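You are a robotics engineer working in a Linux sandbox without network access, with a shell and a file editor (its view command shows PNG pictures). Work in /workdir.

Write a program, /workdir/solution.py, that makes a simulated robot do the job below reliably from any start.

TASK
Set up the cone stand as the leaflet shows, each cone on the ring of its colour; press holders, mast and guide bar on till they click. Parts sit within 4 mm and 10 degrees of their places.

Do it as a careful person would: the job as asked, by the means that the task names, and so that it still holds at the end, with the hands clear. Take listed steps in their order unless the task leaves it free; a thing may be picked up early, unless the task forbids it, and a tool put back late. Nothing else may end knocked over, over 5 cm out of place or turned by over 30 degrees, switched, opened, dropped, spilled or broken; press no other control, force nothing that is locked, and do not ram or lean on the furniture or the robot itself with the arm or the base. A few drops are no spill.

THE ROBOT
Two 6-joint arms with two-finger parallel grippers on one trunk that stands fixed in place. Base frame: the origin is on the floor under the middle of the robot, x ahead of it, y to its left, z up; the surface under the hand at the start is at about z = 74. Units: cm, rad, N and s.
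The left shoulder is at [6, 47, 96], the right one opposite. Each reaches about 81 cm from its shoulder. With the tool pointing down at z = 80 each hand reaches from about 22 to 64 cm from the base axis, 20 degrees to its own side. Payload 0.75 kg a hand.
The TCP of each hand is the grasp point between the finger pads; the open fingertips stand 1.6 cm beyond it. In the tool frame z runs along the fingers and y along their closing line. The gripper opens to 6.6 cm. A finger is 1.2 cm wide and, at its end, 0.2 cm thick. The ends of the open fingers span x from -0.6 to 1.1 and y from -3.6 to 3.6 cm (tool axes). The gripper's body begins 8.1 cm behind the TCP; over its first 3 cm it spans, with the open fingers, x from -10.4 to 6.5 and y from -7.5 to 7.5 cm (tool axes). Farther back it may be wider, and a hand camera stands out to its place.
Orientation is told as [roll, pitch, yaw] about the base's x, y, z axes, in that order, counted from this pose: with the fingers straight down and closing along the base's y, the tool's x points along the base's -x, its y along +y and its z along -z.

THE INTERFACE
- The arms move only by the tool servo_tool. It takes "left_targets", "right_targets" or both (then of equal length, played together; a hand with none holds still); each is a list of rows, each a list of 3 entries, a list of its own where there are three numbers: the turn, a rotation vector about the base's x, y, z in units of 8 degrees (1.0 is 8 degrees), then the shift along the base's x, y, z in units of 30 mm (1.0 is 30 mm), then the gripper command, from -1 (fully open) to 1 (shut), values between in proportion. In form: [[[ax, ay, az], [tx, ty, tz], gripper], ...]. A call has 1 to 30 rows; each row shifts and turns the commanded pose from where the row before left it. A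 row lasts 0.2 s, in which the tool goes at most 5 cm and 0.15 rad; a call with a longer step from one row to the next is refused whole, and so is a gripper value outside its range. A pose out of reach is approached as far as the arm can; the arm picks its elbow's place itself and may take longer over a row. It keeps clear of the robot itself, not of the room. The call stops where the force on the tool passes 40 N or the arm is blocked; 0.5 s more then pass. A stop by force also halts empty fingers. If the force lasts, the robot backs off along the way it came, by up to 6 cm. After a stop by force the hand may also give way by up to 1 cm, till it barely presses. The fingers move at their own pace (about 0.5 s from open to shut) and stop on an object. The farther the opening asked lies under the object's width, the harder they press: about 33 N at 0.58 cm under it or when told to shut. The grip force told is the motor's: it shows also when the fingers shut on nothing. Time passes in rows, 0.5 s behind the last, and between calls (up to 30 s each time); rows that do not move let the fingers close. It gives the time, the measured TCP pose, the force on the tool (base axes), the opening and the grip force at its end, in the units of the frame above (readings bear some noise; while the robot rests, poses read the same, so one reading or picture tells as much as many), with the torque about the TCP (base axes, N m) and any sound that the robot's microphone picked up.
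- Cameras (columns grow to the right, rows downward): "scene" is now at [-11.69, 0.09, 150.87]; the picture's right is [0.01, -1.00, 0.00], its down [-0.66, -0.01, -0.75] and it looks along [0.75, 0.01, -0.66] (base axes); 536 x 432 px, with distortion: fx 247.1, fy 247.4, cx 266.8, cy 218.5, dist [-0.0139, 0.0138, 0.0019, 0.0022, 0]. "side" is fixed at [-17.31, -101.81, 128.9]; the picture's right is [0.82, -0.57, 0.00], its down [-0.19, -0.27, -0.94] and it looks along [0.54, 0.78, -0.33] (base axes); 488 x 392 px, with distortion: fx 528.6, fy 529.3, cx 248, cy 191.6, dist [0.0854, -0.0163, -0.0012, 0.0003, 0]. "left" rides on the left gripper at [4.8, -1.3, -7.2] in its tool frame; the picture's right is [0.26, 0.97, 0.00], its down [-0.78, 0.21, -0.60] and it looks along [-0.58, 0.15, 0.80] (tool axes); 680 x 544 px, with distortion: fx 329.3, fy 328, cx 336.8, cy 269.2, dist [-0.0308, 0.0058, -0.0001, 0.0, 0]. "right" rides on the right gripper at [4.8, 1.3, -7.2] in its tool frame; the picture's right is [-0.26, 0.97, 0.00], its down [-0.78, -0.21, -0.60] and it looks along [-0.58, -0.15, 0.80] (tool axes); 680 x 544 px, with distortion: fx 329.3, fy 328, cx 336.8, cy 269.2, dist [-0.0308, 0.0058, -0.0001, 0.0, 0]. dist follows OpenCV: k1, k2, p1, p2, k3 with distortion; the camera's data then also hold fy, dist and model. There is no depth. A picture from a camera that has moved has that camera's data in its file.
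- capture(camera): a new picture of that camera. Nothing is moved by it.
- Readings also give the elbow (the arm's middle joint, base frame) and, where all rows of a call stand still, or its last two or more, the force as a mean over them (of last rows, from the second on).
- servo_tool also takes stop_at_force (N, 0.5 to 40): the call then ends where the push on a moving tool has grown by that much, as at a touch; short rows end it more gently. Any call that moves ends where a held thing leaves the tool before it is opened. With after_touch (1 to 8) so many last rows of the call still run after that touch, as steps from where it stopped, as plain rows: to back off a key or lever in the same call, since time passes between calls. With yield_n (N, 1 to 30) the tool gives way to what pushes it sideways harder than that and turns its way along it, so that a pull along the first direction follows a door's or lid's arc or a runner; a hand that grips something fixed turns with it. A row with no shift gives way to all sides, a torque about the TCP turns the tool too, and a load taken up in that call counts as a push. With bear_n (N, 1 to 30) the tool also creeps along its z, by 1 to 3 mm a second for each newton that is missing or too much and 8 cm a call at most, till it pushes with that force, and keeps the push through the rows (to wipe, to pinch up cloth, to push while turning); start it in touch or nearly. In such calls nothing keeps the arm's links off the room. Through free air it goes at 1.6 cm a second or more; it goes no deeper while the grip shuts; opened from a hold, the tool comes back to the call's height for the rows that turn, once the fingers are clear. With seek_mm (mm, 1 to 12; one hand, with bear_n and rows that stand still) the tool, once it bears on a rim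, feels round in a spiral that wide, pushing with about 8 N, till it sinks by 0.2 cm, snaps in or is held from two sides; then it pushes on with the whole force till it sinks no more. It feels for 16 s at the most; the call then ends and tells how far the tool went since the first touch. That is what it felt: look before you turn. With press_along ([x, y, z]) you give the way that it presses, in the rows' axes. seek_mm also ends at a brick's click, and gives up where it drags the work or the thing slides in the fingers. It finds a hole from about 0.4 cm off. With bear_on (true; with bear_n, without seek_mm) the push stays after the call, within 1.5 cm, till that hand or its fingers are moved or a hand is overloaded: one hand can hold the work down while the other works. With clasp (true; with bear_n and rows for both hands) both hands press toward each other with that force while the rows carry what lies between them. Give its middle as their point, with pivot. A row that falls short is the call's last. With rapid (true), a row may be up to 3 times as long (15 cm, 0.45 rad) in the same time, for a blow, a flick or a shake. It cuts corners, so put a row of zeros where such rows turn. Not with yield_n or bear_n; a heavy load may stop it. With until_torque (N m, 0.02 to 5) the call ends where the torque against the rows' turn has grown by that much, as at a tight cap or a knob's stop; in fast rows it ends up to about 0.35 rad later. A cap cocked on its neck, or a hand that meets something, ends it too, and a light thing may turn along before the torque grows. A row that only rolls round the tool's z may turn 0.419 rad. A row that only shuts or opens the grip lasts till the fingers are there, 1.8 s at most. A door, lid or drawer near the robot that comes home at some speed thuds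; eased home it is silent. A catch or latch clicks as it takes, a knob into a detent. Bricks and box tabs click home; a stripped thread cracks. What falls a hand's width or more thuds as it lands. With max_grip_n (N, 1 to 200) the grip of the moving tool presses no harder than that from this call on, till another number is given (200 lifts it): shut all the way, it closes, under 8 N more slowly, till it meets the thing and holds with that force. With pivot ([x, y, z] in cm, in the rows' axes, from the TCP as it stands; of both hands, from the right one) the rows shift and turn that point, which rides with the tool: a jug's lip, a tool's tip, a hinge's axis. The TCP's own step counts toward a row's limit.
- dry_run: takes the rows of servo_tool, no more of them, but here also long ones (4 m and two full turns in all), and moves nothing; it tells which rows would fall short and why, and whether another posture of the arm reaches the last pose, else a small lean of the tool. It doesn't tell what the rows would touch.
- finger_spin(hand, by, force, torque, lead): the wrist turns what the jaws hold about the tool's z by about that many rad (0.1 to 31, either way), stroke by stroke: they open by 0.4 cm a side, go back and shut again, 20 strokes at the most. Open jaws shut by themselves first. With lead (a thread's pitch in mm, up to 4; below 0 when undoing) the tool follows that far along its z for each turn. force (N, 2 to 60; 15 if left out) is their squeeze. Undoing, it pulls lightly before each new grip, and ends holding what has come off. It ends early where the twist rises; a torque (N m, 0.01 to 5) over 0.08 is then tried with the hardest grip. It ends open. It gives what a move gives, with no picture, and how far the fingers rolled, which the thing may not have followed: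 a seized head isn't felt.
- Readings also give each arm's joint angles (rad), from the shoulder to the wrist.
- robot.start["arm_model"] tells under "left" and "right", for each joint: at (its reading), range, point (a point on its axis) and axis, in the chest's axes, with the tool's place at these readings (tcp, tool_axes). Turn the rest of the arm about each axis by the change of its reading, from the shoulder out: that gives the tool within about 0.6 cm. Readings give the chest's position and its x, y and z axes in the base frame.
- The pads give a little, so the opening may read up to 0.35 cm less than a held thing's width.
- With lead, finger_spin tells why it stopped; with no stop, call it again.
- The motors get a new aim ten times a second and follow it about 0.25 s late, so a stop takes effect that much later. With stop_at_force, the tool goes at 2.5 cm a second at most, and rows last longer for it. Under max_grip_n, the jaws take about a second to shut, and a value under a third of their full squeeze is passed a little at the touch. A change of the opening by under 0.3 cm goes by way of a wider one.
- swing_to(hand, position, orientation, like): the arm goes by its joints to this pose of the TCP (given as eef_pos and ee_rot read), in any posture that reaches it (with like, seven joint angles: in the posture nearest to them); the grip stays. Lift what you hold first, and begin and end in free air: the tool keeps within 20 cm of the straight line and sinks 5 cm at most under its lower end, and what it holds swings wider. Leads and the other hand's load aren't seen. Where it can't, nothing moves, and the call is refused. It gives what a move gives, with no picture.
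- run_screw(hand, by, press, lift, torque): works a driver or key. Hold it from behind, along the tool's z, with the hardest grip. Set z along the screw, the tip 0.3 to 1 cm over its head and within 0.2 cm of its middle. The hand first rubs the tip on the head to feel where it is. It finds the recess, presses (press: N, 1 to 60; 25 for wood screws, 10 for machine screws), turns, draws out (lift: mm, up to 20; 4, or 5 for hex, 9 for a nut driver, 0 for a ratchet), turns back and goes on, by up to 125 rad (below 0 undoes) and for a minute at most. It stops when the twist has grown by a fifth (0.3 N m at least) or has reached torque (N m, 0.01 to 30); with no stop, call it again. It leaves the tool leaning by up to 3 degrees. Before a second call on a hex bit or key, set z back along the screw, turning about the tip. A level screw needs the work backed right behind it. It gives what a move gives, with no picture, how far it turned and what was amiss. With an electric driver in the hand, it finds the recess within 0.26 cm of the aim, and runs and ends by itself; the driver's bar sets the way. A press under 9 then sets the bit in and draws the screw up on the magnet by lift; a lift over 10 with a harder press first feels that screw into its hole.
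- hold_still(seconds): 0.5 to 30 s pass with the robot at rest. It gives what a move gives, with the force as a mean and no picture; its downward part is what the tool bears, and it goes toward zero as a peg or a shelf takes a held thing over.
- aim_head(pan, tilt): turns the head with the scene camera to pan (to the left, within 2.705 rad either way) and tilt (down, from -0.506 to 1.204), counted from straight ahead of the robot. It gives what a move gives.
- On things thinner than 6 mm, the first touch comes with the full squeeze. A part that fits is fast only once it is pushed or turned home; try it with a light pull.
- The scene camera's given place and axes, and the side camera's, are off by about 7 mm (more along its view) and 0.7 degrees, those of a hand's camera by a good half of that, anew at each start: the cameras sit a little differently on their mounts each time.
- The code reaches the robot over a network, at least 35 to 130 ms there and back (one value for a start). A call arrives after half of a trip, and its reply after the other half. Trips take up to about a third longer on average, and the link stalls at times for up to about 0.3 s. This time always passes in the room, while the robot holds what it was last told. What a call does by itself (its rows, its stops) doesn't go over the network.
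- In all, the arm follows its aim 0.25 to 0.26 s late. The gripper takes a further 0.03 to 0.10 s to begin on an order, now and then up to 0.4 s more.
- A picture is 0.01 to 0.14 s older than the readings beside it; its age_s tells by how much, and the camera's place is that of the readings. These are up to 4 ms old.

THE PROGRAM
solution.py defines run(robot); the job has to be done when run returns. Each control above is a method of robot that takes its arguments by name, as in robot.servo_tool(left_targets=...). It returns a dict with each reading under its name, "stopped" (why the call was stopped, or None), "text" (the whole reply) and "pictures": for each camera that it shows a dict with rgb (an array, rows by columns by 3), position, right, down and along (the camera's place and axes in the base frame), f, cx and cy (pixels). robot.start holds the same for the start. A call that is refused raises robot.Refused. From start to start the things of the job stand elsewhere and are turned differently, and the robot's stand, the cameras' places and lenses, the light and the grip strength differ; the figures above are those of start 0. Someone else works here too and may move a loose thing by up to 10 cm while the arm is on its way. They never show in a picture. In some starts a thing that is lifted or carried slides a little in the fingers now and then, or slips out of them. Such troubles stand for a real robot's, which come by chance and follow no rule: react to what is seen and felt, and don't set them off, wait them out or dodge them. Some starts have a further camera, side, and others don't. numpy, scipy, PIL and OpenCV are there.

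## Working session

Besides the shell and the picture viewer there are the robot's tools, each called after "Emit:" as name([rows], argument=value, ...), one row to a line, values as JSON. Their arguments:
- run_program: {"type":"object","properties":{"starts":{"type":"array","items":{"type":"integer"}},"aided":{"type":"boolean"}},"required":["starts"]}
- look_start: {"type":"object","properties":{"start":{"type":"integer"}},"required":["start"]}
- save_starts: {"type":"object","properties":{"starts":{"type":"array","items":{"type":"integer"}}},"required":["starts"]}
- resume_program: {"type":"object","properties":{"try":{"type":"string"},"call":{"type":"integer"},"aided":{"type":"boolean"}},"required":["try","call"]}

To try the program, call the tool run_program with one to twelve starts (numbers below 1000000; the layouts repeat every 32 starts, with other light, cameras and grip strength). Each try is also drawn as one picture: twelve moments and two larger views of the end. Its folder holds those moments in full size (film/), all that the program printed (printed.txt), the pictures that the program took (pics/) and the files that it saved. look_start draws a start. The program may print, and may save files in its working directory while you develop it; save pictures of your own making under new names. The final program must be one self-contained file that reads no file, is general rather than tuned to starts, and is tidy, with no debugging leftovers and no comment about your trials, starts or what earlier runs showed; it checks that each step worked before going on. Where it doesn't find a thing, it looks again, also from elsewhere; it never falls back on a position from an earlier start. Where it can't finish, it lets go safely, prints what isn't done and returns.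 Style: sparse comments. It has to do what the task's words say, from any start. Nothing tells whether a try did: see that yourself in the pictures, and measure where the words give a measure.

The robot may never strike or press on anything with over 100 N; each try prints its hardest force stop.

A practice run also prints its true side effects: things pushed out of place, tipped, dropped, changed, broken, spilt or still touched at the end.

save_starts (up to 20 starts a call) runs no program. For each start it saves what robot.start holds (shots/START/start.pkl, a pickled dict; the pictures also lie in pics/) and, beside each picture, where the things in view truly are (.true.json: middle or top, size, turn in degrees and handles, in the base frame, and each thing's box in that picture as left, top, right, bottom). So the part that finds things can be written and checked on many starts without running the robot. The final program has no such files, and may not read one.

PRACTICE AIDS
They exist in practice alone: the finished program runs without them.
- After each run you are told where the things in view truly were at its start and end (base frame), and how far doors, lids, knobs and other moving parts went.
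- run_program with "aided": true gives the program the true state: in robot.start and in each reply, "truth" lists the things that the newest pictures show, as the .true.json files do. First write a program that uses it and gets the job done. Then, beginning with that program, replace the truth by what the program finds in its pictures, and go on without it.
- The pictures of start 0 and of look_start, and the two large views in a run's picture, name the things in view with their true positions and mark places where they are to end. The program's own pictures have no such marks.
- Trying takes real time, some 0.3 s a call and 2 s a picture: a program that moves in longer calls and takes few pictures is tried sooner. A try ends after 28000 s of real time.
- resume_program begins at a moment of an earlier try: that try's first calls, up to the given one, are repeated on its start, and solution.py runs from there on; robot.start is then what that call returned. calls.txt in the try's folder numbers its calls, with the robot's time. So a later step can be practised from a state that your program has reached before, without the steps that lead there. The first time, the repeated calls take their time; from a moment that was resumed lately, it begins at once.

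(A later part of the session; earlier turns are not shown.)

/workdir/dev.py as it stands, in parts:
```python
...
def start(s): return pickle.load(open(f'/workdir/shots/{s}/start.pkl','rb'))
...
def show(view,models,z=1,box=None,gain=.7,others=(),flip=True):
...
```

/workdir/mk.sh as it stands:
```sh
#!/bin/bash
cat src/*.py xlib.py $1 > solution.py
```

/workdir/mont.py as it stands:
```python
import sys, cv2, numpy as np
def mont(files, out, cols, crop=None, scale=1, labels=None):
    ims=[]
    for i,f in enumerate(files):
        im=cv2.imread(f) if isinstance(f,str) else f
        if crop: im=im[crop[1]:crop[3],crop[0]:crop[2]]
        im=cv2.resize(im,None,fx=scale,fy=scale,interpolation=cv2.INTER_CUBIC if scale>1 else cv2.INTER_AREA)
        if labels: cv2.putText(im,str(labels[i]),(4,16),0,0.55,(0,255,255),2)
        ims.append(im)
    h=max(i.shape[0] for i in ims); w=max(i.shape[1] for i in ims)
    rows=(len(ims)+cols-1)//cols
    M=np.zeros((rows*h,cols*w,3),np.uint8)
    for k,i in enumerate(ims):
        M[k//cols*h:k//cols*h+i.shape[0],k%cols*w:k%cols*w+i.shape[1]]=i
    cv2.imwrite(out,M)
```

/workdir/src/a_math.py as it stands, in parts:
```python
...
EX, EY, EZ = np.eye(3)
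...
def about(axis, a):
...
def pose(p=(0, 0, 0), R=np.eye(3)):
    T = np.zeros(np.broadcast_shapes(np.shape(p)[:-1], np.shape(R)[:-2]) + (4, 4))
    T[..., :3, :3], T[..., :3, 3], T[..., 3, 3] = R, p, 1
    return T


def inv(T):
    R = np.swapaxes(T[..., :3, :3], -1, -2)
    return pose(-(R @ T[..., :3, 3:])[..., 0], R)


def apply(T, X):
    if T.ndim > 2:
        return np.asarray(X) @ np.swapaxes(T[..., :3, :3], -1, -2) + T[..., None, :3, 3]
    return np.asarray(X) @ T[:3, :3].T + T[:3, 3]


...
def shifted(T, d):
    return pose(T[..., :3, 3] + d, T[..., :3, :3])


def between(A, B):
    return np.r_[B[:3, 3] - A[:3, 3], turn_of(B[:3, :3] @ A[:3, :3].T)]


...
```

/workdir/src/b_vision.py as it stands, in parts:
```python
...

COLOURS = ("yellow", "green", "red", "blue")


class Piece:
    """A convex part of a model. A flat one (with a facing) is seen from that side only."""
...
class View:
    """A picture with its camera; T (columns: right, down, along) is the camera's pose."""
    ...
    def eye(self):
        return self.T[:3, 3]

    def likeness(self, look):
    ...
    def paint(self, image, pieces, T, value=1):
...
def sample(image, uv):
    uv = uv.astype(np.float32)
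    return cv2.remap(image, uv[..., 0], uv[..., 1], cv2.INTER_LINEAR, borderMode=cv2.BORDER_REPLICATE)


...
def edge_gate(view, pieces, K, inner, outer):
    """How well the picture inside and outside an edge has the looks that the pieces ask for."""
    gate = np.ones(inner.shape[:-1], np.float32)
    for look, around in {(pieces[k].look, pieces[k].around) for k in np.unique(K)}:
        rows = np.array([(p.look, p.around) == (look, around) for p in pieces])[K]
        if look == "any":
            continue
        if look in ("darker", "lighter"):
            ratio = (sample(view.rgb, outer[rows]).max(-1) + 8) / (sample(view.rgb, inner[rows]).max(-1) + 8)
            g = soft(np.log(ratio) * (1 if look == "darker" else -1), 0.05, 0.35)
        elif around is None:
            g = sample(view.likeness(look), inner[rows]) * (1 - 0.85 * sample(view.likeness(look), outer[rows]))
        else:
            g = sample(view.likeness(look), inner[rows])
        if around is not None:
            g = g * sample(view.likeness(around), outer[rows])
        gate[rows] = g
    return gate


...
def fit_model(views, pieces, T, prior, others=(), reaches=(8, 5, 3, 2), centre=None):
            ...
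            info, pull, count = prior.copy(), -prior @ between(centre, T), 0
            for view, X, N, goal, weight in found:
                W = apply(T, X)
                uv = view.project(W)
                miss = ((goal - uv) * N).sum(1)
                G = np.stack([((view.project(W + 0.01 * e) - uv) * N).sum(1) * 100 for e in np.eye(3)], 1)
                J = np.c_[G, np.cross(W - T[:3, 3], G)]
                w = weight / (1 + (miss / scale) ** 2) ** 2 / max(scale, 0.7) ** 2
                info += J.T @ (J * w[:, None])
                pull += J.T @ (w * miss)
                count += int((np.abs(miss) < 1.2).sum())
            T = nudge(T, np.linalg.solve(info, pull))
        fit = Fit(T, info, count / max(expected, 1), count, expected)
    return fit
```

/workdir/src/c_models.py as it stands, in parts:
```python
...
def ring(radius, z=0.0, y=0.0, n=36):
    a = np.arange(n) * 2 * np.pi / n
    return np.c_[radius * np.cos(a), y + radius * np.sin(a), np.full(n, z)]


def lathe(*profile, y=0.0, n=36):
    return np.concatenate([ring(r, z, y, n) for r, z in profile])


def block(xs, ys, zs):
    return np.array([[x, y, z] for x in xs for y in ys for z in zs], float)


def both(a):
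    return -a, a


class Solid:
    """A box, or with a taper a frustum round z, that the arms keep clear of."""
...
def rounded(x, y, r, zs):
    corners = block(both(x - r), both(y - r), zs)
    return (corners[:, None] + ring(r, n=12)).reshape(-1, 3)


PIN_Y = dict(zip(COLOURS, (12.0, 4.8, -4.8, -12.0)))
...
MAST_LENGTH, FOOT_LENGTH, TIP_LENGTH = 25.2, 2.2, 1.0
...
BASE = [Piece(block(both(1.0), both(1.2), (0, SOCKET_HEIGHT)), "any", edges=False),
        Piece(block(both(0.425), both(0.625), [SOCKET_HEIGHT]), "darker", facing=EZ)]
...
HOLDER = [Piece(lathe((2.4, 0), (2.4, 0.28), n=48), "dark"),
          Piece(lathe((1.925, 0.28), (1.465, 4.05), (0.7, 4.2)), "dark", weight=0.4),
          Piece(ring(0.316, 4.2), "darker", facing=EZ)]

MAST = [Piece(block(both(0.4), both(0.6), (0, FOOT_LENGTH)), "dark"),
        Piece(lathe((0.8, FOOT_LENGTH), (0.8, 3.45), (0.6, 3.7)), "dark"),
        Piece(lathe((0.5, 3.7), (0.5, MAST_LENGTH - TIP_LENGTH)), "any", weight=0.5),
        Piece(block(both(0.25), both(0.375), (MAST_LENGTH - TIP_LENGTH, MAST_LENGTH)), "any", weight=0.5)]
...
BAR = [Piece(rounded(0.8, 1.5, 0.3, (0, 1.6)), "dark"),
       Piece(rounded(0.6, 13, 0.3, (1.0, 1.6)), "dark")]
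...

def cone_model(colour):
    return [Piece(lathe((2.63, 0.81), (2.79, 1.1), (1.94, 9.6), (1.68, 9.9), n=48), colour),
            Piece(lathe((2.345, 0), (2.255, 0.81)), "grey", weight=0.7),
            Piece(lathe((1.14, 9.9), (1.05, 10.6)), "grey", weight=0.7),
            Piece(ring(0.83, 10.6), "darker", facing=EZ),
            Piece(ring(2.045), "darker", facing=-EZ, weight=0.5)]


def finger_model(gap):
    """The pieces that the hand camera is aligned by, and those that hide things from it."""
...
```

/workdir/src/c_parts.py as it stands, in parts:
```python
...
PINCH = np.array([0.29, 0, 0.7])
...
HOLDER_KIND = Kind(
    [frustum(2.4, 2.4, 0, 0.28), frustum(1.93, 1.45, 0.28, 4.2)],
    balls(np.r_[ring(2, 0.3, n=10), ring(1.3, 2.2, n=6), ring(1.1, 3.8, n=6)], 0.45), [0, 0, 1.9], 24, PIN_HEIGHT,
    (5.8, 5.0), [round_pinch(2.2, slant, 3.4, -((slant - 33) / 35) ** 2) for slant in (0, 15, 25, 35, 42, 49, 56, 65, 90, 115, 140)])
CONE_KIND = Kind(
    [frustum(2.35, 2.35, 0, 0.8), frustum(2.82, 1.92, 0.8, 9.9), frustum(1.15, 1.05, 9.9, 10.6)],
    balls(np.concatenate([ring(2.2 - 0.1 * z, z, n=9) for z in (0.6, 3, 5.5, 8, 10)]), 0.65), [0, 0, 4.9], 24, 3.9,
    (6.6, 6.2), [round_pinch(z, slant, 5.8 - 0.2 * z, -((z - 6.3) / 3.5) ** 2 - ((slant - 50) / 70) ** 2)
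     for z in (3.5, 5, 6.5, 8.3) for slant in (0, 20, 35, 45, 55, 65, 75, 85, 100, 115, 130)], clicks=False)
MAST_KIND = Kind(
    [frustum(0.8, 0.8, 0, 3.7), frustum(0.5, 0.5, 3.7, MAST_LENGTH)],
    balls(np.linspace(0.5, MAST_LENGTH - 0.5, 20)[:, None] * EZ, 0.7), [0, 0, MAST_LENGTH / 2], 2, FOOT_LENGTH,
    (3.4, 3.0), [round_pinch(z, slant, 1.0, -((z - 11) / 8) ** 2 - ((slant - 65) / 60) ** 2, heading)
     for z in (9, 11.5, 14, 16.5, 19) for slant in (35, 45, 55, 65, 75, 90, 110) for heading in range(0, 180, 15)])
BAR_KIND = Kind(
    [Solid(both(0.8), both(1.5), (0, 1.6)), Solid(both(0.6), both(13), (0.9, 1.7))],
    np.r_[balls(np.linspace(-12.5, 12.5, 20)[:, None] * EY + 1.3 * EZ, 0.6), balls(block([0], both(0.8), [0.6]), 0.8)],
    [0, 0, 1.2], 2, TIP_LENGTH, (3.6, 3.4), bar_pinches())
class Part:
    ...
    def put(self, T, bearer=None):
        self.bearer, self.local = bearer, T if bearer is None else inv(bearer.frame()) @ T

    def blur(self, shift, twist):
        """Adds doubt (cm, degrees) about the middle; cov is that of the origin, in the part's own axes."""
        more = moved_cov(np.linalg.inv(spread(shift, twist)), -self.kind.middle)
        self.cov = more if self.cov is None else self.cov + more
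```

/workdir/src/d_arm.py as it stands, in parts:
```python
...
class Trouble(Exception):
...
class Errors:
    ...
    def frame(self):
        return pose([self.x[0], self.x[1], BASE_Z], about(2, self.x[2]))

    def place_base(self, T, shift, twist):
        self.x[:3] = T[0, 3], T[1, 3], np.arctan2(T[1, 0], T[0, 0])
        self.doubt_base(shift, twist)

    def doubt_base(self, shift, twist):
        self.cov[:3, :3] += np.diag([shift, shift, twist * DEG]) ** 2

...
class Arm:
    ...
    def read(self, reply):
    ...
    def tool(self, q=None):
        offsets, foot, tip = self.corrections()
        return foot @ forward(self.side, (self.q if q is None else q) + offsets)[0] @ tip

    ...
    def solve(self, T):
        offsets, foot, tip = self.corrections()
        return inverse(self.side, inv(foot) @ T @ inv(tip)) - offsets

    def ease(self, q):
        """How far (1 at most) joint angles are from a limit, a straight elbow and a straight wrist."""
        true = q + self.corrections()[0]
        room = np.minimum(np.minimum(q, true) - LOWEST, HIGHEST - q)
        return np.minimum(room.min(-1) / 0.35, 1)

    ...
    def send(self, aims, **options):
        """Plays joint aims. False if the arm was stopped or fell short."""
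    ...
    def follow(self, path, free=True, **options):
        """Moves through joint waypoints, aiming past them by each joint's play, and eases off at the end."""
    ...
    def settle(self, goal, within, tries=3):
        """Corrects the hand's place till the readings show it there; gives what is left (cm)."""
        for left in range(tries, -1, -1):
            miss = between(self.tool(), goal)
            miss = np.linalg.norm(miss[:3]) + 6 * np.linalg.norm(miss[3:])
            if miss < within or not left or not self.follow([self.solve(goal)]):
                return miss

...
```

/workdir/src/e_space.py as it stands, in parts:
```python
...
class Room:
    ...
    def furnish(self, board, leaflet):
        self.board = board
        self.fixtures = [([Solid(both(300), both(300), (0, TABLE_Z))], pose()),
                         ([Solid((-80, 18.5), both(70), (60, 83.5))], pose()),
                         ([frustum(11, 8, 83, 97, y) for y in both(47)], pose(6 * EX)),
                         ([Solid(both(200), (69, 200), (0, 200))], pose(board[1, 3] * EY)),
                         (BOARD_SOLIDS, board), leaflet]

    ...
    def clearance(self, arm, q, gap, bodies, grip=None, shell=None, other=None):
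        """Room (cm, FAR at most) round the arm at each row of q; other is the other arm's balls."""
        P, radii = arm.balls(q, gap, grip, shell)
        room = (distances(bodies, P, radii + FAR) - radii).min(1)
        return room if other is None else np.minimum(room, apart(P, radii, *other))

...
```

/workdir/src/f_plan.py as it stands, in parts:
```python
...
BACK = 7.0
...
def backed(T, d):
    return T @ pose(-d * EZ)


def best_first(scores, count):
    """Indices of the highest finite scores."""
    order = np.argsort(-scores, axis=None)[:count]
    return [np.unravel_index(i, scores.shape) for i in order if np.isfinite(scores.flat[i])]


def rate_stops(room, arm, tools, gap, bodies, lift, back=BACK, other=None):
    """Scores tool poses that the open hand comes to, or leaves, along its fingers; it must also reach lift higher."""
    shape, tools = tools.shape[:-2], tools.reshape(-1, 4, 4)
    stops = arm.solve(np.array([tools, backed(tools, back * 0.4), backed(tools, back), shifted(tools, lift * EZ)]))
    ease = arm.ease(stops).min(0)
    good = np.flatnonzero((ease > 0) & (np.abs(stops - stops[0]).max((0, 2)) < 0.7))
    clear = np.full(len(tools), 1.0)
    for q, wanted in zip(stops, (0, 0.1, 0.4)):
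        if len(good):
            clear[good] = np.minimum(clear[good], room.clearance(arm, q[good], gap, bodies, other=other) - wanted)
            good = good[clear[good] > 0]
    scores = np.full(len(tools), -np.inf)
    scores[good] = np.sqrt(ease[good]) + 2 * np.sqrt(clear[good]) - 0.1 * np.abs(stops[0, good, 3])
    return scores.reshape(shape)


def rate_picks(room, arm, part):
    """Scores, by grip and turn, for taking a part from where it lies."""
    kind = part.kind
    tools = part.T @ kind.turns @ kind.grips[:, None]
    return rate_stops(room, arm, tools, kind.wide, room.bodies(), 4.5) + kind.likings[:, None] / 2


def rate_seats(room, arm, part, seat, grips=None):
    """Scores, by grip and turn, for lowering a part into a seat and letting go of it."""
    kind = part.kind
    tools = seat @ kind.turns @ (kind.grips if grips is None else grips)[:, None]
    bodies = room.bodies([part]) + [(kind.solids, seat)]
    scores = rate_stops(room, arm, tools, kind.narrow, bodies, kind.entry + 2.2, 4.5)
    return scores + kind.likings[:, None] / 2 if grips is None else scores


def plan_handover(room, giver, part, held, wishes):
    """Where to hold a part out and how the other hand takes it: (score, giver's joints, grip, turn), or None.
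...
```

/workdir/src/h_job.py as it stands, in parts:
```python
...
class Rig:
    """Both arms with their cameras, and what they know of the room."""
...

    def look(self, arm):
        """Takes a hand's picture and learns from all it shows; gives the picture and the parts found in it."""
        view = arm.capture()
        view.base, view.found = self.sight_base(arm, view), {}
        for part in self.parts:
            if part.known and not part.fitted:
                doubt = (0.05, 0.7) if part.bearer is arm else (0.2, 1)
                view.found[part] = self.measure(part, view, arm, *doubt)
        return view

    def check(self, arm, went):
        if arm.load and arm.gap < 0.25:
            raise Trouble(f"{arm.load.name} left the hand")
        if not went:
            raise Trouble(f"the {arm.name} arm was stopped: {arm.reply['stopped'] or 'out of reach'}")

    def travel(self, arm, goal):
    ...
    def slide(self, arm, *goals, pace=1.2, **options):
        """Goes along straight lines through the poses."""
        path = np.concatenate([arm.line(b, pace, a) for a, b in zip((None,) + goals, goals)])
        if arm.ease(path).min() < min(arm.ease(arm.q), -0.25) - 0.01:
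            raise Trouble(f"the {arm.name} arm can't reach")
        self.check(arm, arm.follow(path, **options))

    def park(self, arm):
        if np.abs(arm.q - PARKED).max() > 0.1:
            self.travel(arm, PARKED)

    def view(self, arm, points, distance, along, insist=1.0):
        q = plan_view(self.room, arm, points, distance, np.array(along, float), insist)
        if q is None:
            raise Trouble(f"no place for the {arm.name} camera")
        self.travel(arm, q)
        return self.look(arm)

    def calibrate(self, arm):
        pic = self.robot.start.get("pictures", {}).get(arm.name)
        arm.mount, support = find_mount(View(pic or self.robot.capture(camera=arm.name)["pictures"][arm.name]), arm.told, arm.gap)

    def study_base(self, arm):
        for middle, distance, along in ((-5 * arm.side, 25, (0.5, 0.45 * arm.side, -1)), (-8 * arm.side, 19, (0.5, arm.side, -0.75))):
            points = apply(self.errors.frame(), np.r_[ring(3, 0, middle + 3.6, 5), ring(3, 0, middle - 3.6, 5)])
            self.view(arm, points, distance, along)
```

```bash
cd /workdir; head -14 runs/011_start25/printed.txt; cat >> dev.py <<'E'
def logview(l):
    v=View(l['pic']); v.T=inv(l['tool'])@l['T']; v.paint(v.blocked,finger_model(l['gap'])[1],np.eye(4)); v.blocked=cv2.dilate(v.blocked,np.ones((7,7))); v.T=l['T']; return v
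MODELS=[HOLDER]*4+[cone_model(c) for c in COLOURS]+[MAST,BAR]
def logshow(l,z=1,box=None,gain=.65):
    return show(logview(l),[(BASE,l['B'])]+[(m,T) for m,T in zip(MODELS,l['parts']) if T is not None],z,box,gain)
def log(run): return pickle.load(open(glob.glob(f'/workdir/runs/{run}*/log.pkl')[0],'rb'))
E
cat > lv.py <<'E'
from dev import *
L=log(sys.argv[1]); idx=[int(i) for i in sys.argv[2].split(',')]; z=float(sys.argv[3]) if len(sys.argv)>3 else .9
mont([logshow(L[i],z) for i in idx],'v/a.png',3 if z<1 else 2,labels=idx)
E
python3 lv.py 011 4,5,6,7,9,12
```

```text
  look 0 left  base True [ 0.07 -0.07  0.09] [-1.3   0.24  2.78] {'blue ': False, 'mast': True, 'guide': True} 0.4s
  look 1 left  base True [-0.1   0.05 -0.17] [ 0.19 -0.04  0.26] {'red c': True, 'mast': True, 'guide': True} 0.3s
  look 2 right  base True [-0.33  0.7   0.19] [ 2.95 -1.59 -1.87] {'red c': True, 'blue ': False, 'mast': True, 'guide': True} 0.3s
  look 3 right  base True [-0.13 -0.05 -0.06] [ 0.   -0.32  0.  ] {'lder': True, 'green': False, 'blue ': False, 'mast': True, 'guide': True} 0.3s
        r t31.8 miss [0. 0. 0.] [0. 0. 0.] F [-3.8, -2.5, 0.2] gap 6.61  []
[ 0.  0. 19.] ([42.5, 0.6, 76.6], 90, -120.0)
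  look 4 right  base True [0.04 0.04 0.07] [-0.19 -0.02  0.02] {'lder': True, 'red c': True, 'mast': True, 'guide': True} 0.3s
True
taken   r t57.7 miss [0. 0. 0.] [0. 0. 0.] F [5.9, 6.1, -1.7] gap 0.9  []
([42.4, 0.4, 79.0], 89, -129.0) [42.4   0.51 78.8 ]
  look 5 right lifted base True [-0.03  0.04  0.03] [-0.11  0.03 -0.03] {'red c': True, 'guide': True} 0.2s
([42.4, 0.4, 79.0], 89, -129.0) [42.37  0.54 78.82] grip change [ 0.  -0.1  0.1 -0.  -0.  -0. ]
[-inf 2.55]
over    r t69.5 miss [ 0.67  0.4  -0.34] [-2.5  1.1  1. ] F [2.7, 1.1, -1.3] gap 0.9  []
```

View /workdir/v/a.png

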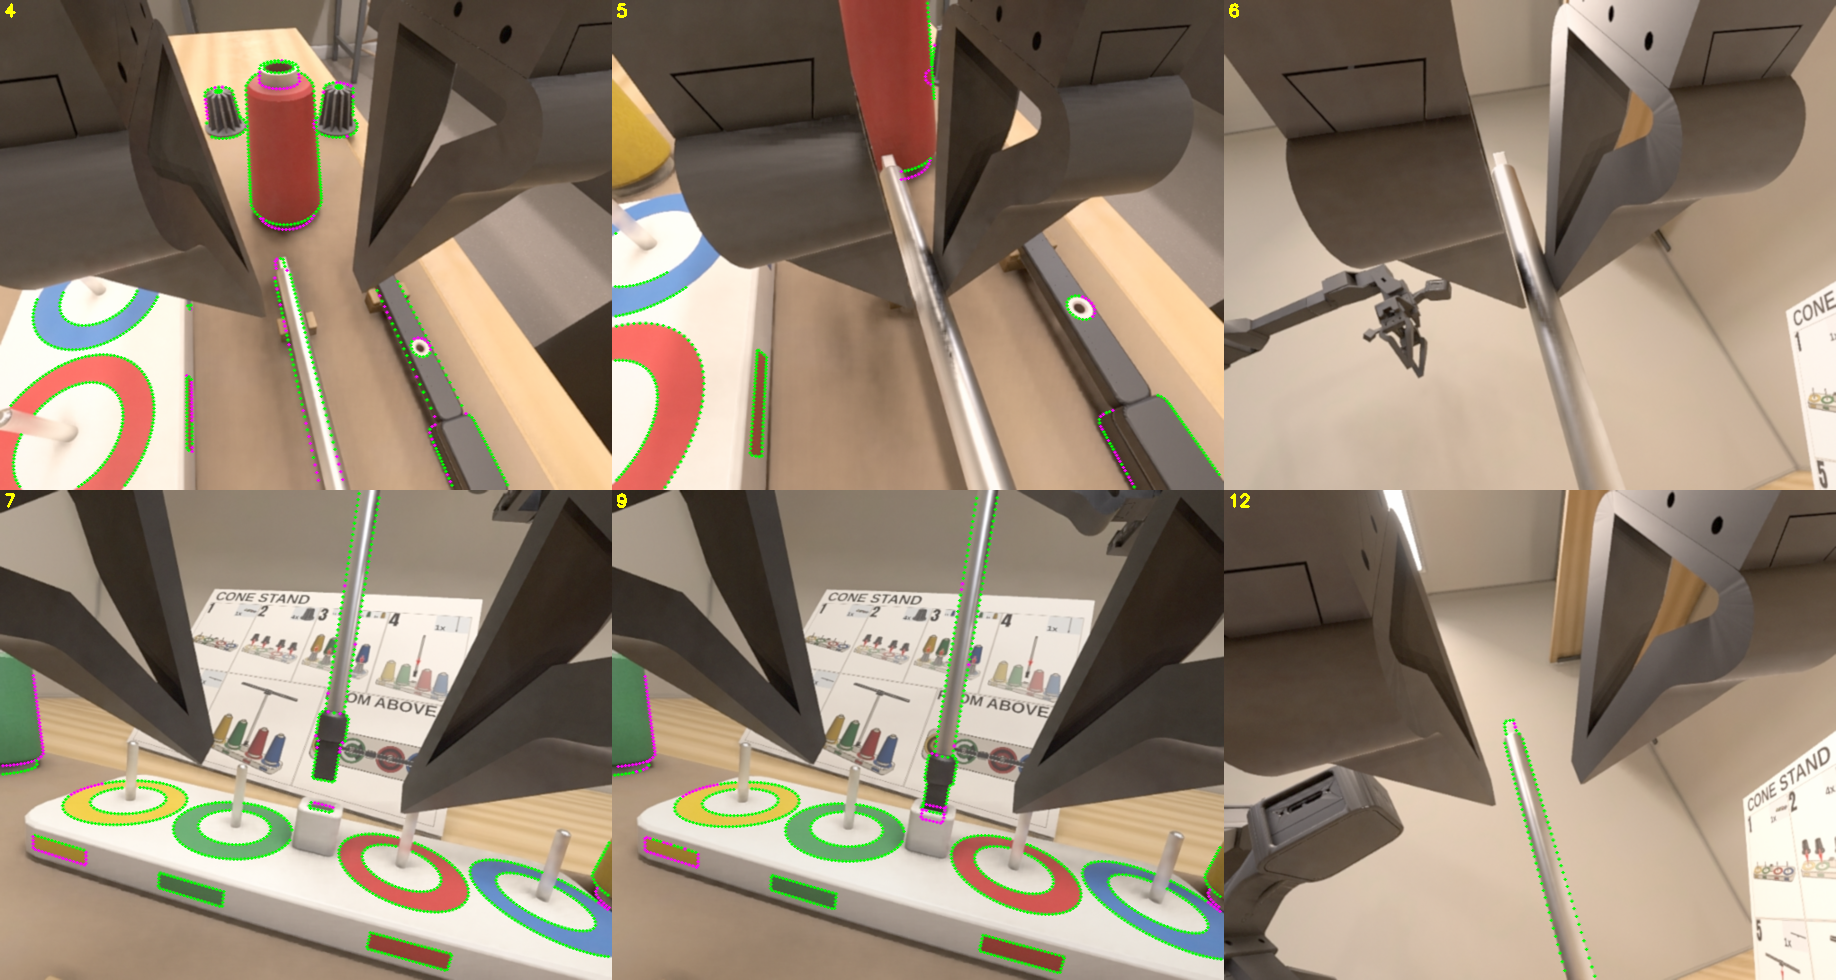

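```bash
cd /workdir
python3 - <<'E'
s=open('src/c_models.py').read()
i=s.index('MAST = ['); j=s.index('def cone_model')
s=s[:i]+'''# Long parts come in lengths, so that those before the camera count while the rest lies behind it.
MAST = [Piece(block(both(0.4), both(0.6), (0, FOOT_LENGTH)), "dark"),
        Piece(lathe((0.8, FOOT_LENGTH), (0.8, 3.45), (0.6, 3.7)), "dark"),
        Piece(block(both(0.25), both(0.375), (MAST_LENGTH - TIP_LENGTH, MAST_LENGTH)), "steel", weight=0.5)]
MAST += [Piece(lathe((0.5, z), (0.5, z + 4.1), n=24), "steel", weight=0.5) for z in 3.7 + 4.1 * np.arange(5)]

# The bar's frame lies at the mouth of its socket, with y along it.
BAR = [Piece(rounded(0.8, 1.5, 0.3, (0, 1.6)), "dark")]
BAR += [Piece(rounded(0.6, 3.3, 0.3, (1.0, 1.6)) + y * EY, "dark") for y in (-9.7, -3.9, 3.9, 9.7)]
BAR += [Piece(ring(0.5, z, y, 24), "lighter", "dark", facing)
        for y in PIN_Y.values() for z, facing in ((1.7, EZ), (0.9, -EZ))]


'''+s[j:]
open('src/c_models.py','w').write(s)
s=open('src/b_vision.py').read()
s=s.replace('''        elif around is None:
''','''        elif look == "steel":
            g = 0.5 + 0.5 * (sample(view.likeness("grey"), inner[rows]) - sample(view.likeness("grey"), outer[rows]))
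        elif around is None:
''')
s=s.replace('''                info += J.T @ (J * w[:, None])
                pull += J.T @ (w * miss)
''','''                # All outlines of a picture may show a little too wide or too narrow.
                lean, total = J.T @ w, w.sum() + EDGE_BIAS ** -2
                info += J.T @ (J * w[:, None]) - np.outer(lean, lean) / total
                pull += J.T @ (w * miss) - lean * (w @ miss) / total
''')
s=s.replace('''COLOURS = ("yellow", "green", "red", "blue")
''','''COLOURS = ("yellow", "green", "red", "blue")
EDGE_BIAS = 0.35
''')
open('src/b_vision.py','w').write(s)
s=open('src/f_plan.py').read()
s=s.replace("def rate_stops(room, arm, tools, gap, bodies, lift, back=BACK, other=None):","def rate_stops(room, arm, tools, gap, bodies, lift, back=BACK, slack=0.0):")
s=s.replace("ease = arm.ease(stops).min(0)\n","ease = arm.ease(stops).min(0) + slack\n").replace("room.clearance(arm, q[good], gap, bodies, other=other) - wanted)","room.clearance(arm, q[good], gap, bodies) - wanted + 1.5 * slack)")
s=s.replace('''def rate_seats(room, arm, part, seat, grips=None):
    """Scores, by grip and turn, for lowering a part into a seat and letting go of it."""
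    kind = part.kind
    tools = seat @ kind.turns @ (kind.grips if grips is None else grips)[:, None]
    bodies = room.bodies([part]) + [(kind.solids, seat)]
    scores = rate_stops(room, arm, tools, kind.narrow, bodies, kind.entry + 2.2, 4.5)
    return scores + kind.likings[:, None] / 2 if grips is None else scores
''','''def rate_seats(room, arm, part, seat):
    """Scores, by grip and turn, for lowering a part into a seat and letting go of it."""
    kind = part.kind
    bodies = room.bodies([part]) + [(kind.solids, seat)]
    scores = rate_stops(room, arm, seat @ kind.turns @ kind.grips[:, None], kind.narrow, bodies, kind.entry + 2.2, 4.5)
    return scores + kind.likings[:, None] / 2


def best_turn(room, arm, part, seat):
    """The turn in which the part, as it is held now, goes best into the seat; None if in none."""
    kind = part.kind
    tools = seat @ kind.turns @ inv(part.local)
    for slack in (0, 0.2):
        scores = rate_stops(room, arm, tools, kind.narrow, room.bodies([part]), kind.entry + 2.2, 4.5, slack)
        if np.isfinite(scores).any():
            return kind.turns[scores.argmax()]
    return None
''')
open('src/f_plan.py','w').write(s)
s=open('src/h_job.py').read()
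s=s.replace('''    def look(self, arm):
        """Takes a hand's picture and learns from all it shows; gives the picture and the parts found in it."""''','''    def look(self, arm):
        """Takes a hand's picture and learns from all it shows; its found tells which parts were where expected."""''')
open('src/h_job.py','w').write(s)
E
cat > src/i_job.py <<'E'


# ---------------------------------------------------------------- the job

class Job(Rig):
    def seat(self, part):
        return self.errors.frame() @ part.seat

    def take(self, arm, part, grip):
        """Grips a part, lying or held out, after a look from close by. False if it wasn't where it was thought."""
        kind, giver = part.kind, part.bearer if part.bearer in self.arms else None
        arm.grip(kind.wide)
        planned = part.T @ grip
        self.travel(arm, arm.solve(backed(planned, BACK)))
        if not self.look(arm).found[part]:
            return False
        goal = part.T @ grip
        self.slide(arm, backed(goal, 4.5), backed(goal, 1.2))
        self.slide(arm, goal, pace=0.6)
        if arm.settle(goal, 0.3, 2) > 0.9:
            raise Trouble(f"the hand didn't get to {part.name}")
        arm.grip(0)
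        part.put(part.T, arm)
        part.local[1, 3] -= apply(part.local, apply(grip, PINCH))[1]
        part.blur(0.25, 3)
        arm.load = part
        if giver:
            giver.load = None
            giver.grip(kind.wide)
            self.slide(giver, backed(giver.tool(), 5))
        else:
            self.slide(arm, shifted(arm.tool(), 4 * EZ))
        return True

    def choose_pick(self, part):
        """The arm and grip that take a part to its seat, at once or by way of the other hand."""
        kind, options = part.kind, []
        there = {arm: rate_seats(self.room, arm, part, self.seat(part)).max(1) for arm in self.arms}
        for arm in self.arms:
            here = rate_picks(self.room, arm, part)
            direct = here + there[arm][:, None]
            options += [(direct[g, k], arm, g, k) for g, k in best_first(direct, 1)]
            for g, in best_first(here.max(1), 12 if kind is not HOLDER_KIND else 0):
                k = here[g].argmax()
                plan = plan_handover(self.room, arm, part, kind.turns[k] @ kind.grips[g], there[arm.other])
                if plan:
                    options.append((here[g, k] + there[arm.other][plan[2]] - 2.0, arm, g, k))
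            options += [(here[g, k] - 10, arm, g, k) for g, k in best_first(here, 1)]
        if not options:
            return None
        score, arm, g, k = max(options, key=lambda option: option[0])
        return score, arm, kind.turns[k] @ kind.grips[g]

    def hand_over(self, giver, part):
        kind, taker = part.kind, giver.other
        wishes = rate_seats(self.room, taker, part, self.seat(part)).max(1)
        plan = plan_handover(self.room, giver, part, inv(part.local), wishes) \
            or plan_handover(self.room, giver, part, inv(part.local), kind.likings)
        if plan is None:
            raise Trouble(f"no way to pass {part.name} on")
        _, q, g, k = plan
        self.travel(giver, q)
        self.look(giver)
        if not self.take(taker, part, kind.turns[k] @ kind.grips[g]):
            raise Trouble(f"{part.name} wasn't seen in the other hand")
        self.park(giver)

    def raised(self, part, height, aside=(0, 0)):
        """The tool's pose that has the part so far above its seat."""
        return shifted(self.seat(part), np.r_[aside, height]) @ inv(part.local)

    def offset(self, part):
        return part.T[:3, 3] - self.seat(part)[:3, 3]

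    def watch(self, arm, part):
        """Brings the free hand's camera before the place where the part meets its seat."""
        B, mouth = self.errors.frame(), self.seat(part)[:3, 3] + part.kind.entry * EZ
        points = mouth + np.concatenate([ring(0.7, z, n=4) for z in (-0.5, 1, 2.5)])
        if part is self.mast:
            points = np.r_[points, apply(B, np.r_[ring(3.4, 0, 4.8, 6), ring(3.4, 0, -4.8, 6)])]
        along = (1, 0.15 * arm.side, -0.55) if part is self.mast else (1, 0.8 * arm.side, 0)
        return self.view(arm, points, 17, along, 3)

    def centre(self, arm, part, height, aside, within):
        self.slide(arm, self.raised(part, height, aside), pace=0.6)
        for _ in range(3):
            miss = self.offset(part) - np.r_[aside, height]
            if np.hypot(*miss[:2]) < within and abs(miss[2]) < 0.25:
                break
            self.check(arm, arm.follow([arm.solve(shifted(arm.tool(), -miss))]))

    def press(self, arm, part):
        """Pushes straight down, harder each time, till the part clicks."""
        for force in (3, 6, 9, 13, 17, 22, 27):
            if "snap" in arm.heard:
                break
            T = part.T
            strain = arm.strain(-force * EZ, T[:3, 3])
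            aim = arm.solve(pose(T[:3, 3], self.seat(part)[:3, :3]) @ inv(part.local))
            aim += strain + np.clip(2 * strain, -arm.play, arm.play)
            if not arm.send(list(np.linspace(arm.aim, aim, 4)[1:]) + [aim]):
                break
        arm.send([arm.q] * 2)
        return "snap" in arm.heard

    def insert(self, arm, part):
        kind = part.kind
        self.travel(arm, arm.solve(self.raised(part, kind.entry + 2)))
        self.look(arm)
        if not kind.round:
            self.watch(arm.other, part)
        arm.heard.clear()
        for aside in ((0, 0), (0, 0), (0.2, 0), (-0.2, 0), (0, 0.2), (0, -0.2)):
            self.centre(arm, part, kind.entry + 0.45, aside, 0.12)
            self.slide(arm, self.raised(part, max(kind.entry - 1, 0.2), self.offset(part)[:2] * 0 + aside), pace=0.3, free=False)
            if self.offset(part)[2] < kind.entry - 0.45:
                break
            self.centre(arm, part, kind.entry + 0.8, (0, 0), 1)
            self.look(arm if kind.round else arm.other)
        else:
            raise Trouble(f"{part.name} didn't find its seat")
        if self.offset(part)[2] > 1.6:
            self.slide(arm, self.raised(part, 1.0), pace=0.5, free=False)
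        if kind.clicks:
            self.press(arm, part)
        else:
            self.slide(arm, self.raised(part, 0), pace=0.4, free=False)
        self.errors.doubt_base(0.15, 0.4)
        arm.grip(kind.narrow)
        arm.load = None
        part.put(self.seat(part), self.errors)
        part.fitted = True
        self.slide(arm, backed(arm.tool(), 4.5))

    def fit(self, part):
        for _ in range(3):
            score, arm, grip = self.choose_pick(part)
            self.park(arm.other)
            if self.take(arm, part, grip):
                break
        else:
            raise Trouble("not taken")
        self.look(arm)
        for _ in range(3):
            turn = best_turn(self.room, part.bearer, part, self.seat(part))
            if turn is not None:
                part.seat = part.seat @ turn
                return self.insert(part.bearer, part)
            self.hand_over(part.bearer, part)
E
cat > xlib.py <<'E'


import pickle, time
np.set_printoptions(precision=2,suppress=True,linewidth=170)
LOG=[]; T0=time.time(); SPENT={}
class Spy:
    def __init__(s,r): s._r=r; s.start=r.start; s.Refused=r.Refused; s.note(r.start); s.cap=None; s.n=0
    def note(s,rep): s.last=rep.get('truth') or getattr(s,'last',[])
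    def __getattr__(s,n):
        f=getattr(s._r,n)
        def g(**k):
            t=time.time(); rep=f(**k); s.note(rep); s.n+=1; SPENT[n]=SPENT.get(n,0)+time.time()-t
            if n=='capture': s.cap=rep
            if rep.get('heard') or rep.get('stopped'): print('    >> heard',rep.get('heard'),'stopped',rep.get('stopped'))
            return rep
        return g
def tr(rig,name,near=None):
    c=[t for t in rig.robot.last if name in t['name']]
    if not c: return None
    t=c[0] if near is None else min(c,key=lambda t:np.linalg.norm(np.array(t['centre'])-near))
    return t['centre'],t['tilt'],t['yaw']
def trp(rig,part):
    n,m={HOLDER_KIND:('holder',2.1),CONE_KIND:('overlock',5.3),MAST_KIND:('mast',12.6),BAR_KIND:('bar',.85)}[part.kind]
    c=apply(part.T,[0,0,m]); t=tr(rig,n,c); b=tr(rig,'stand base')
    if not t: return ''
    s=f'true {t[0]} tilt {t[1]} yaw {t[2]} est-true {c-t[0]}'
    return s+(f' base {b[0][:2]} {b[2]} est {rig.errors.x[:2]}' if b else '')
def truth_survey(rig,T):
    b=[t for t in T if t['name']=='stand base'][0]['centre']; B=pose([b[0],b[1],77.5]); rig.errors.place_base(B,0,0)
    rig.room.furnish(pose([b[0]-5.5,b[1],75.3]),([Solid((0,15),both(30),(0,27))],pose([b[0]+13,b[1],74],about(1,.33))))
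    H=sorted([t for t in T if t['name']=='cone holder'],key=lambda t:-t['centre'][1])
    for p,t in zip(rig.holders,H): p.put(pose(np.array(t['centre'])-[0,0,2.1])); p.blur(.5,5)
    C=sorted([t for t in T if t['name']=='overlock cone'],key=lambda t:-t['centre'][1])
    return B,C
_look=Rig.look
def look(self,arm,tag=''):
    W=arm.tool(); t0=time.process_time(); v=_look(self,arm); m=between(W,arm.tool())
    print('  look',len(LOG),arm.name,tag,'base',v.base,m[:3],np.degrees(m[3:]),' '.join(p.name.split()[1][:3]+'+-'[not f] for p,f in v.found.items() if f is not None),f'{time.process_time()-t0:.1f}s')
    for a in self.arms:
        if a.load and self.robot.last: print('       ',trp(self,a.load))
    LOG.append(dict(tag=tag,cam=arm.name,pic=dict(self.robot.cap['pictures'][arm.name]),T=v.T,tool=arm.tool(),gap=arm.gap,truth=self.robot.last,B=self.errors.frame(),parts=[p.T if p.known else None for p in self.parts],other=(arm.other.tool(),arm.other.gap)))
    return v
Rig.look=look
def trace(cls,name,after=None):
    f=getattr(cls,name)
    def g(self,*a,**k):
        d=' '.join(x.name for x in a if hasattr(x,'name'))
        if not after: print(f'[{self.robot.n} t{max(x.reply["clock"] for x in self.arms):.0f} r{time.time()-T0:.0f}] {name} {d}')
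        r=f(self,*a,**k)
        if after: print(f'    {name} {d}:',after(self,r,*a))
        return r
    setattr(cls,name,g)
def held(s,r,arm,*a):
    return f"F {arm.reply[arm.name+'_contact_force']} gap {arm.gap}"+(f' off {s.offset(arm.load)} '+(trp(s,arm.load) if s.robot.last else '') if arm.load and np.linalg.norm(s.offset(arm.load))<7 else '')
for n in ('fit','take','hand_over','insert'): trace(Job,n)
for n in ('slide','centre','press'): trace(Job,n,held)
trace(Job,'choose_pick',lambda s,r,p:r and f'{r[0]:.2f} {r[1].name} pinch {apply(r[2],PINCH)} z {r[2][:3,2]} toolz {(p.T@r[2])[:3,2]}')
def rep(a,goal=None,tag=''):
    r=a.reply; m=between(goal,a.tool()) if goal is not None else np.zeros(6)
    print(f"{tag:8s}{a.name[0]} t{r['clock']} miss",m[:3],np.degrees(m[3:]).round(1),'F',r[a.name+'_contact_force'],'gap',a.gap,r['stopped'] or '',a.heard); a.heard=[]
def run(robot):
    rig=Job(Spy(robot))
    try: main(rig)
    finally: pickle.dump(LOG,open('log.pkl','wb')); print('real',SPENT,time.time()-T0,'cpu',time.process_time())
E
cat > e8.py <<'E'
def main(rig):
    room=rig.room; L,R=rig.arms
    B,C=truth_survey(rig,rig.robot.start['truth'])
    for a in rig.arms: rig.calibrate(a)
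    for p,t in zip([rig.cones[i] for i in (3,1,2,0)],C): p.put(pose(np.array(t['centre'])-[0,0,5.3])); p.blur(.5,5)
    rig.mast.put(B@pose([-10.5,12.7,-.9],about(0,np.pi/2))); rig.bar.put(B@pose([-16.3,0,-2])); rig.mast.blur(.5,3); rig.bar.blur(.5,3)
    for h,c,col in zip(rig.holders,rig.cones,COLOURS): h.seat=pose([0,PIN_Y[col],0]); c.seat=pose([0,PIN_Y[col],.28])
    rig.mast.seat=pose([0,0,.1]); rig.bar.seat=pose([0,0,24.3])
    rig.park(R); rig.study_base(L); rig.park(L); rig.study_base(R)
    for p in (rig.holders[2],rig.holders[0],rig.cones[2],rig.cones[0],rig.mast,rig.bar):
        rig.fit(p); print('  DONE',trp(rig,p))
    for a in rig.arms: rig.look(a)
E
./mk.sh e8.py
```

```text
(no output)
```

Emit:
run_program(starts=[25], aided=true)

```text
start 25: the program ran to its end; ended at 341 s after 155 calls; force stops 0; side effects: none; picture: runs/012_start25/film.png
truly, at the start (base frame, cm): overlock cone middle [58.0, -21.0, 80.6], turned -90.0 degrees; overlock cone middle [57.0, 29.1, 80.6], turned 65.0 degrees; overlock cone middle [41.0, -18.0, 80.6], turned 60.0 degrees; overlock cone middle [44.0, 37.1, 79.3], turned -170.0 degrees; cone holder middle [33.1, 28.9, 77.4], turned -48.0 degrees; cone holder middle [46.6, 22.0, 77.4], turned -22.0 degrees; cone holder middle [45.0, -34.7, 76.1], turned 150.0 degrees; cone holder middle [33.1, -29.9, 77.4], turned 58.0 degrees; stand mast middle [42.5, 0.6, 76.6], turned -120.0 degrees; guide bar middle [36.7, 0.5, 76.3], turned -90.0 degrees; cone stand board middle [47.5, 0.5, 75.3], turned -90.0 degrees; stand base middle [53.0, 0.5, 78.3], turned -90.0 degrees
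truly, at the end (base frame, cm): overlock cone middle [52.2, 12.1, 83.1], turned -103.0 degrees; overlock cone middle [57.0, 29.1, 80.6], turned 65.0 degrees; overlock cone middle [52.1, -4.6, 83.1], turned -31.0 degrees; overlock cone middle [44.0, 37.1, 79.3], turned -170.0 degrees; cone holder middle [52.2, 12.2, 79.6], turned 100.0 degrees; cone holder middle [46.6, 22.0, 77.4], turned -22.0 degrees; cone holder middle [45.0, -34.7, 76.1], turned 150.0 degrees; cone holder middle [52.2, -4.6, 79.6], turned -151.0 degrees; stand mast middle [52.2, 0.2, 90.3], turned 90.0 degrees; guide bar middle [52.2, 0.2, 102.8], turned -90.0 degrees; stand base middle [52.2, 0.2, 78.3], turned -90.0 degrees; cone stand board middle [47.5, 0.5, 75.3], turned -90.0 degrees; cone stand leaflet middle [78.7, 8.5, 87.3], turned -101.0 degrees
pped None
    press right the mast: F [6.4, 4.9, -0.2] gap 0.9 off [-0.57 -0.34  0.16] true [51.8, 0.2, 90.4] tilt 2 yaw 90.0 est-true [-0.21 -0.2  -0.04] base [52.1, 0.2] -90.0 est [52.17  0.24]
    slide right: F [-0.3, 0.0, -1.6] gap 3.0
  DONE true [52.2, 0.2, 90.3] tilt 0 yaw 90.0 est-true [-0.03  0.04 -0.1 ] base [52.2, 0.2] -90.0 est [52.17  0.24]
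[133 t292 r394] fit the guide bar
    choose_pick the guide bar: 2.72 left pinch [0.  6.4 1.3] z [-0.   -0.77 -0.64] toolz [-0.04 -0.77 -0.64]
[134 t298 r400] take left the guide bar
  look 21 left  base True [-0.   -0.06 -0.03] [-0.16 -0.01 -0.09] gui+ 0.2s
    slide left: F [1.6, -2.4, 0.4] gap 3.63
    slide left: F [1.9, 0.1, -1.5] gap 3.63
    slide left: F [-0.9, 0.4, -0.9] gap 1.2
  look 22 left  base True [-0.    0.   -0.01] [-0.02 -0.02  0.  ] gui- 0.2s
        true [36.8, 0.8, 80.1] tilt 1 yaw -90.0 est-true [-0.08  0.02 -0.17] base [52.2, 0.2] -90.0 est [52.19  0.31]
[143 t316 r420] insert left the guide bar
  look 23 left  base None [0. 0. 0.] [0. 0. 0.] hol+ gui+ 0.1s
        true [52.9, -0.1, 105.2] tilt 2 yaw -90.0 est-true [0.05 0.23 0.05] base [52.2, 0.2] -90.0 est [52.19  0.31]
  look 24 right  base None [0. 0. 0.] [0. 0. 0.] gre+ blu+ gui+ 0.1s
        true [52.8, -0.1, 105.4] tilt 1 yaw -90.0 est-true [0.18 0.16 0.02] base [52.2, 0.2] -90.0 est [52.19  0.31]
    slide left: F [-1.1, 1.2, -0.5] gap 1.19 off [-0.01 -0.05  1.21] true [52.1, 0.2, 103.5] tilt 0 yaw -91.0 est-true [0.09 0.06 0.36] base [52.2, 0.2] -90.0 est [52.19  0.31]
    centre left the guide bar: F [-1.1, 1.2, -0.5] gap 1.19 off [-0.01 -0.05  1.21] true [52.1, 0.2, 103.5] tilt 0 yaw -91.0 est-true [0.09 0.06 0.36] base [52.2, 0.2] -90.0 est [52.19  0.31]
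    >> heard snap stopped None
    slide left: F [4.5, -2.0, 2.9] gap 1.19 off [0.04 0.   0.46] true [52.2, 0.2, 102.8] tilt 0 yaw -90.0 est-true [0.04 0.12 0.31] base [52.2, 0.2] -90.0 est [52.19  0.31]
    press left the guide bar: F [2.1, -1.2, -1.3] gap 1.19 off [0.05 0.02 0.42] true [52.2, 0.2, 102.8] tilt 0 yaw -90.0 est-true [0.04 0.13 0.27] base [52.2, 0.2] -90.0 est [52.19  0.31]
    slide left: F [3.8, -1.5, 1.0] gap 3.45
  DONE true [52.2, 0.2, 102.8] tilt 0 yaw -90.0 est-true [-0.01  0.11 -0.15] base [52.2, 0.2] -90.0 est [52.19  0.31]
  look 25 left  base None [0. 0. 0.] [0. 0. 0.] hol+ 0.1s
  look 26 right  base None [0. 0. 0.] [0. 0. 0.] gre+ blu+ 0.1s
real {'servo_tool': 407.94540309906006, 'capture': 41.35231304168701} 461.4055366516113 cpu 13.004988377
```

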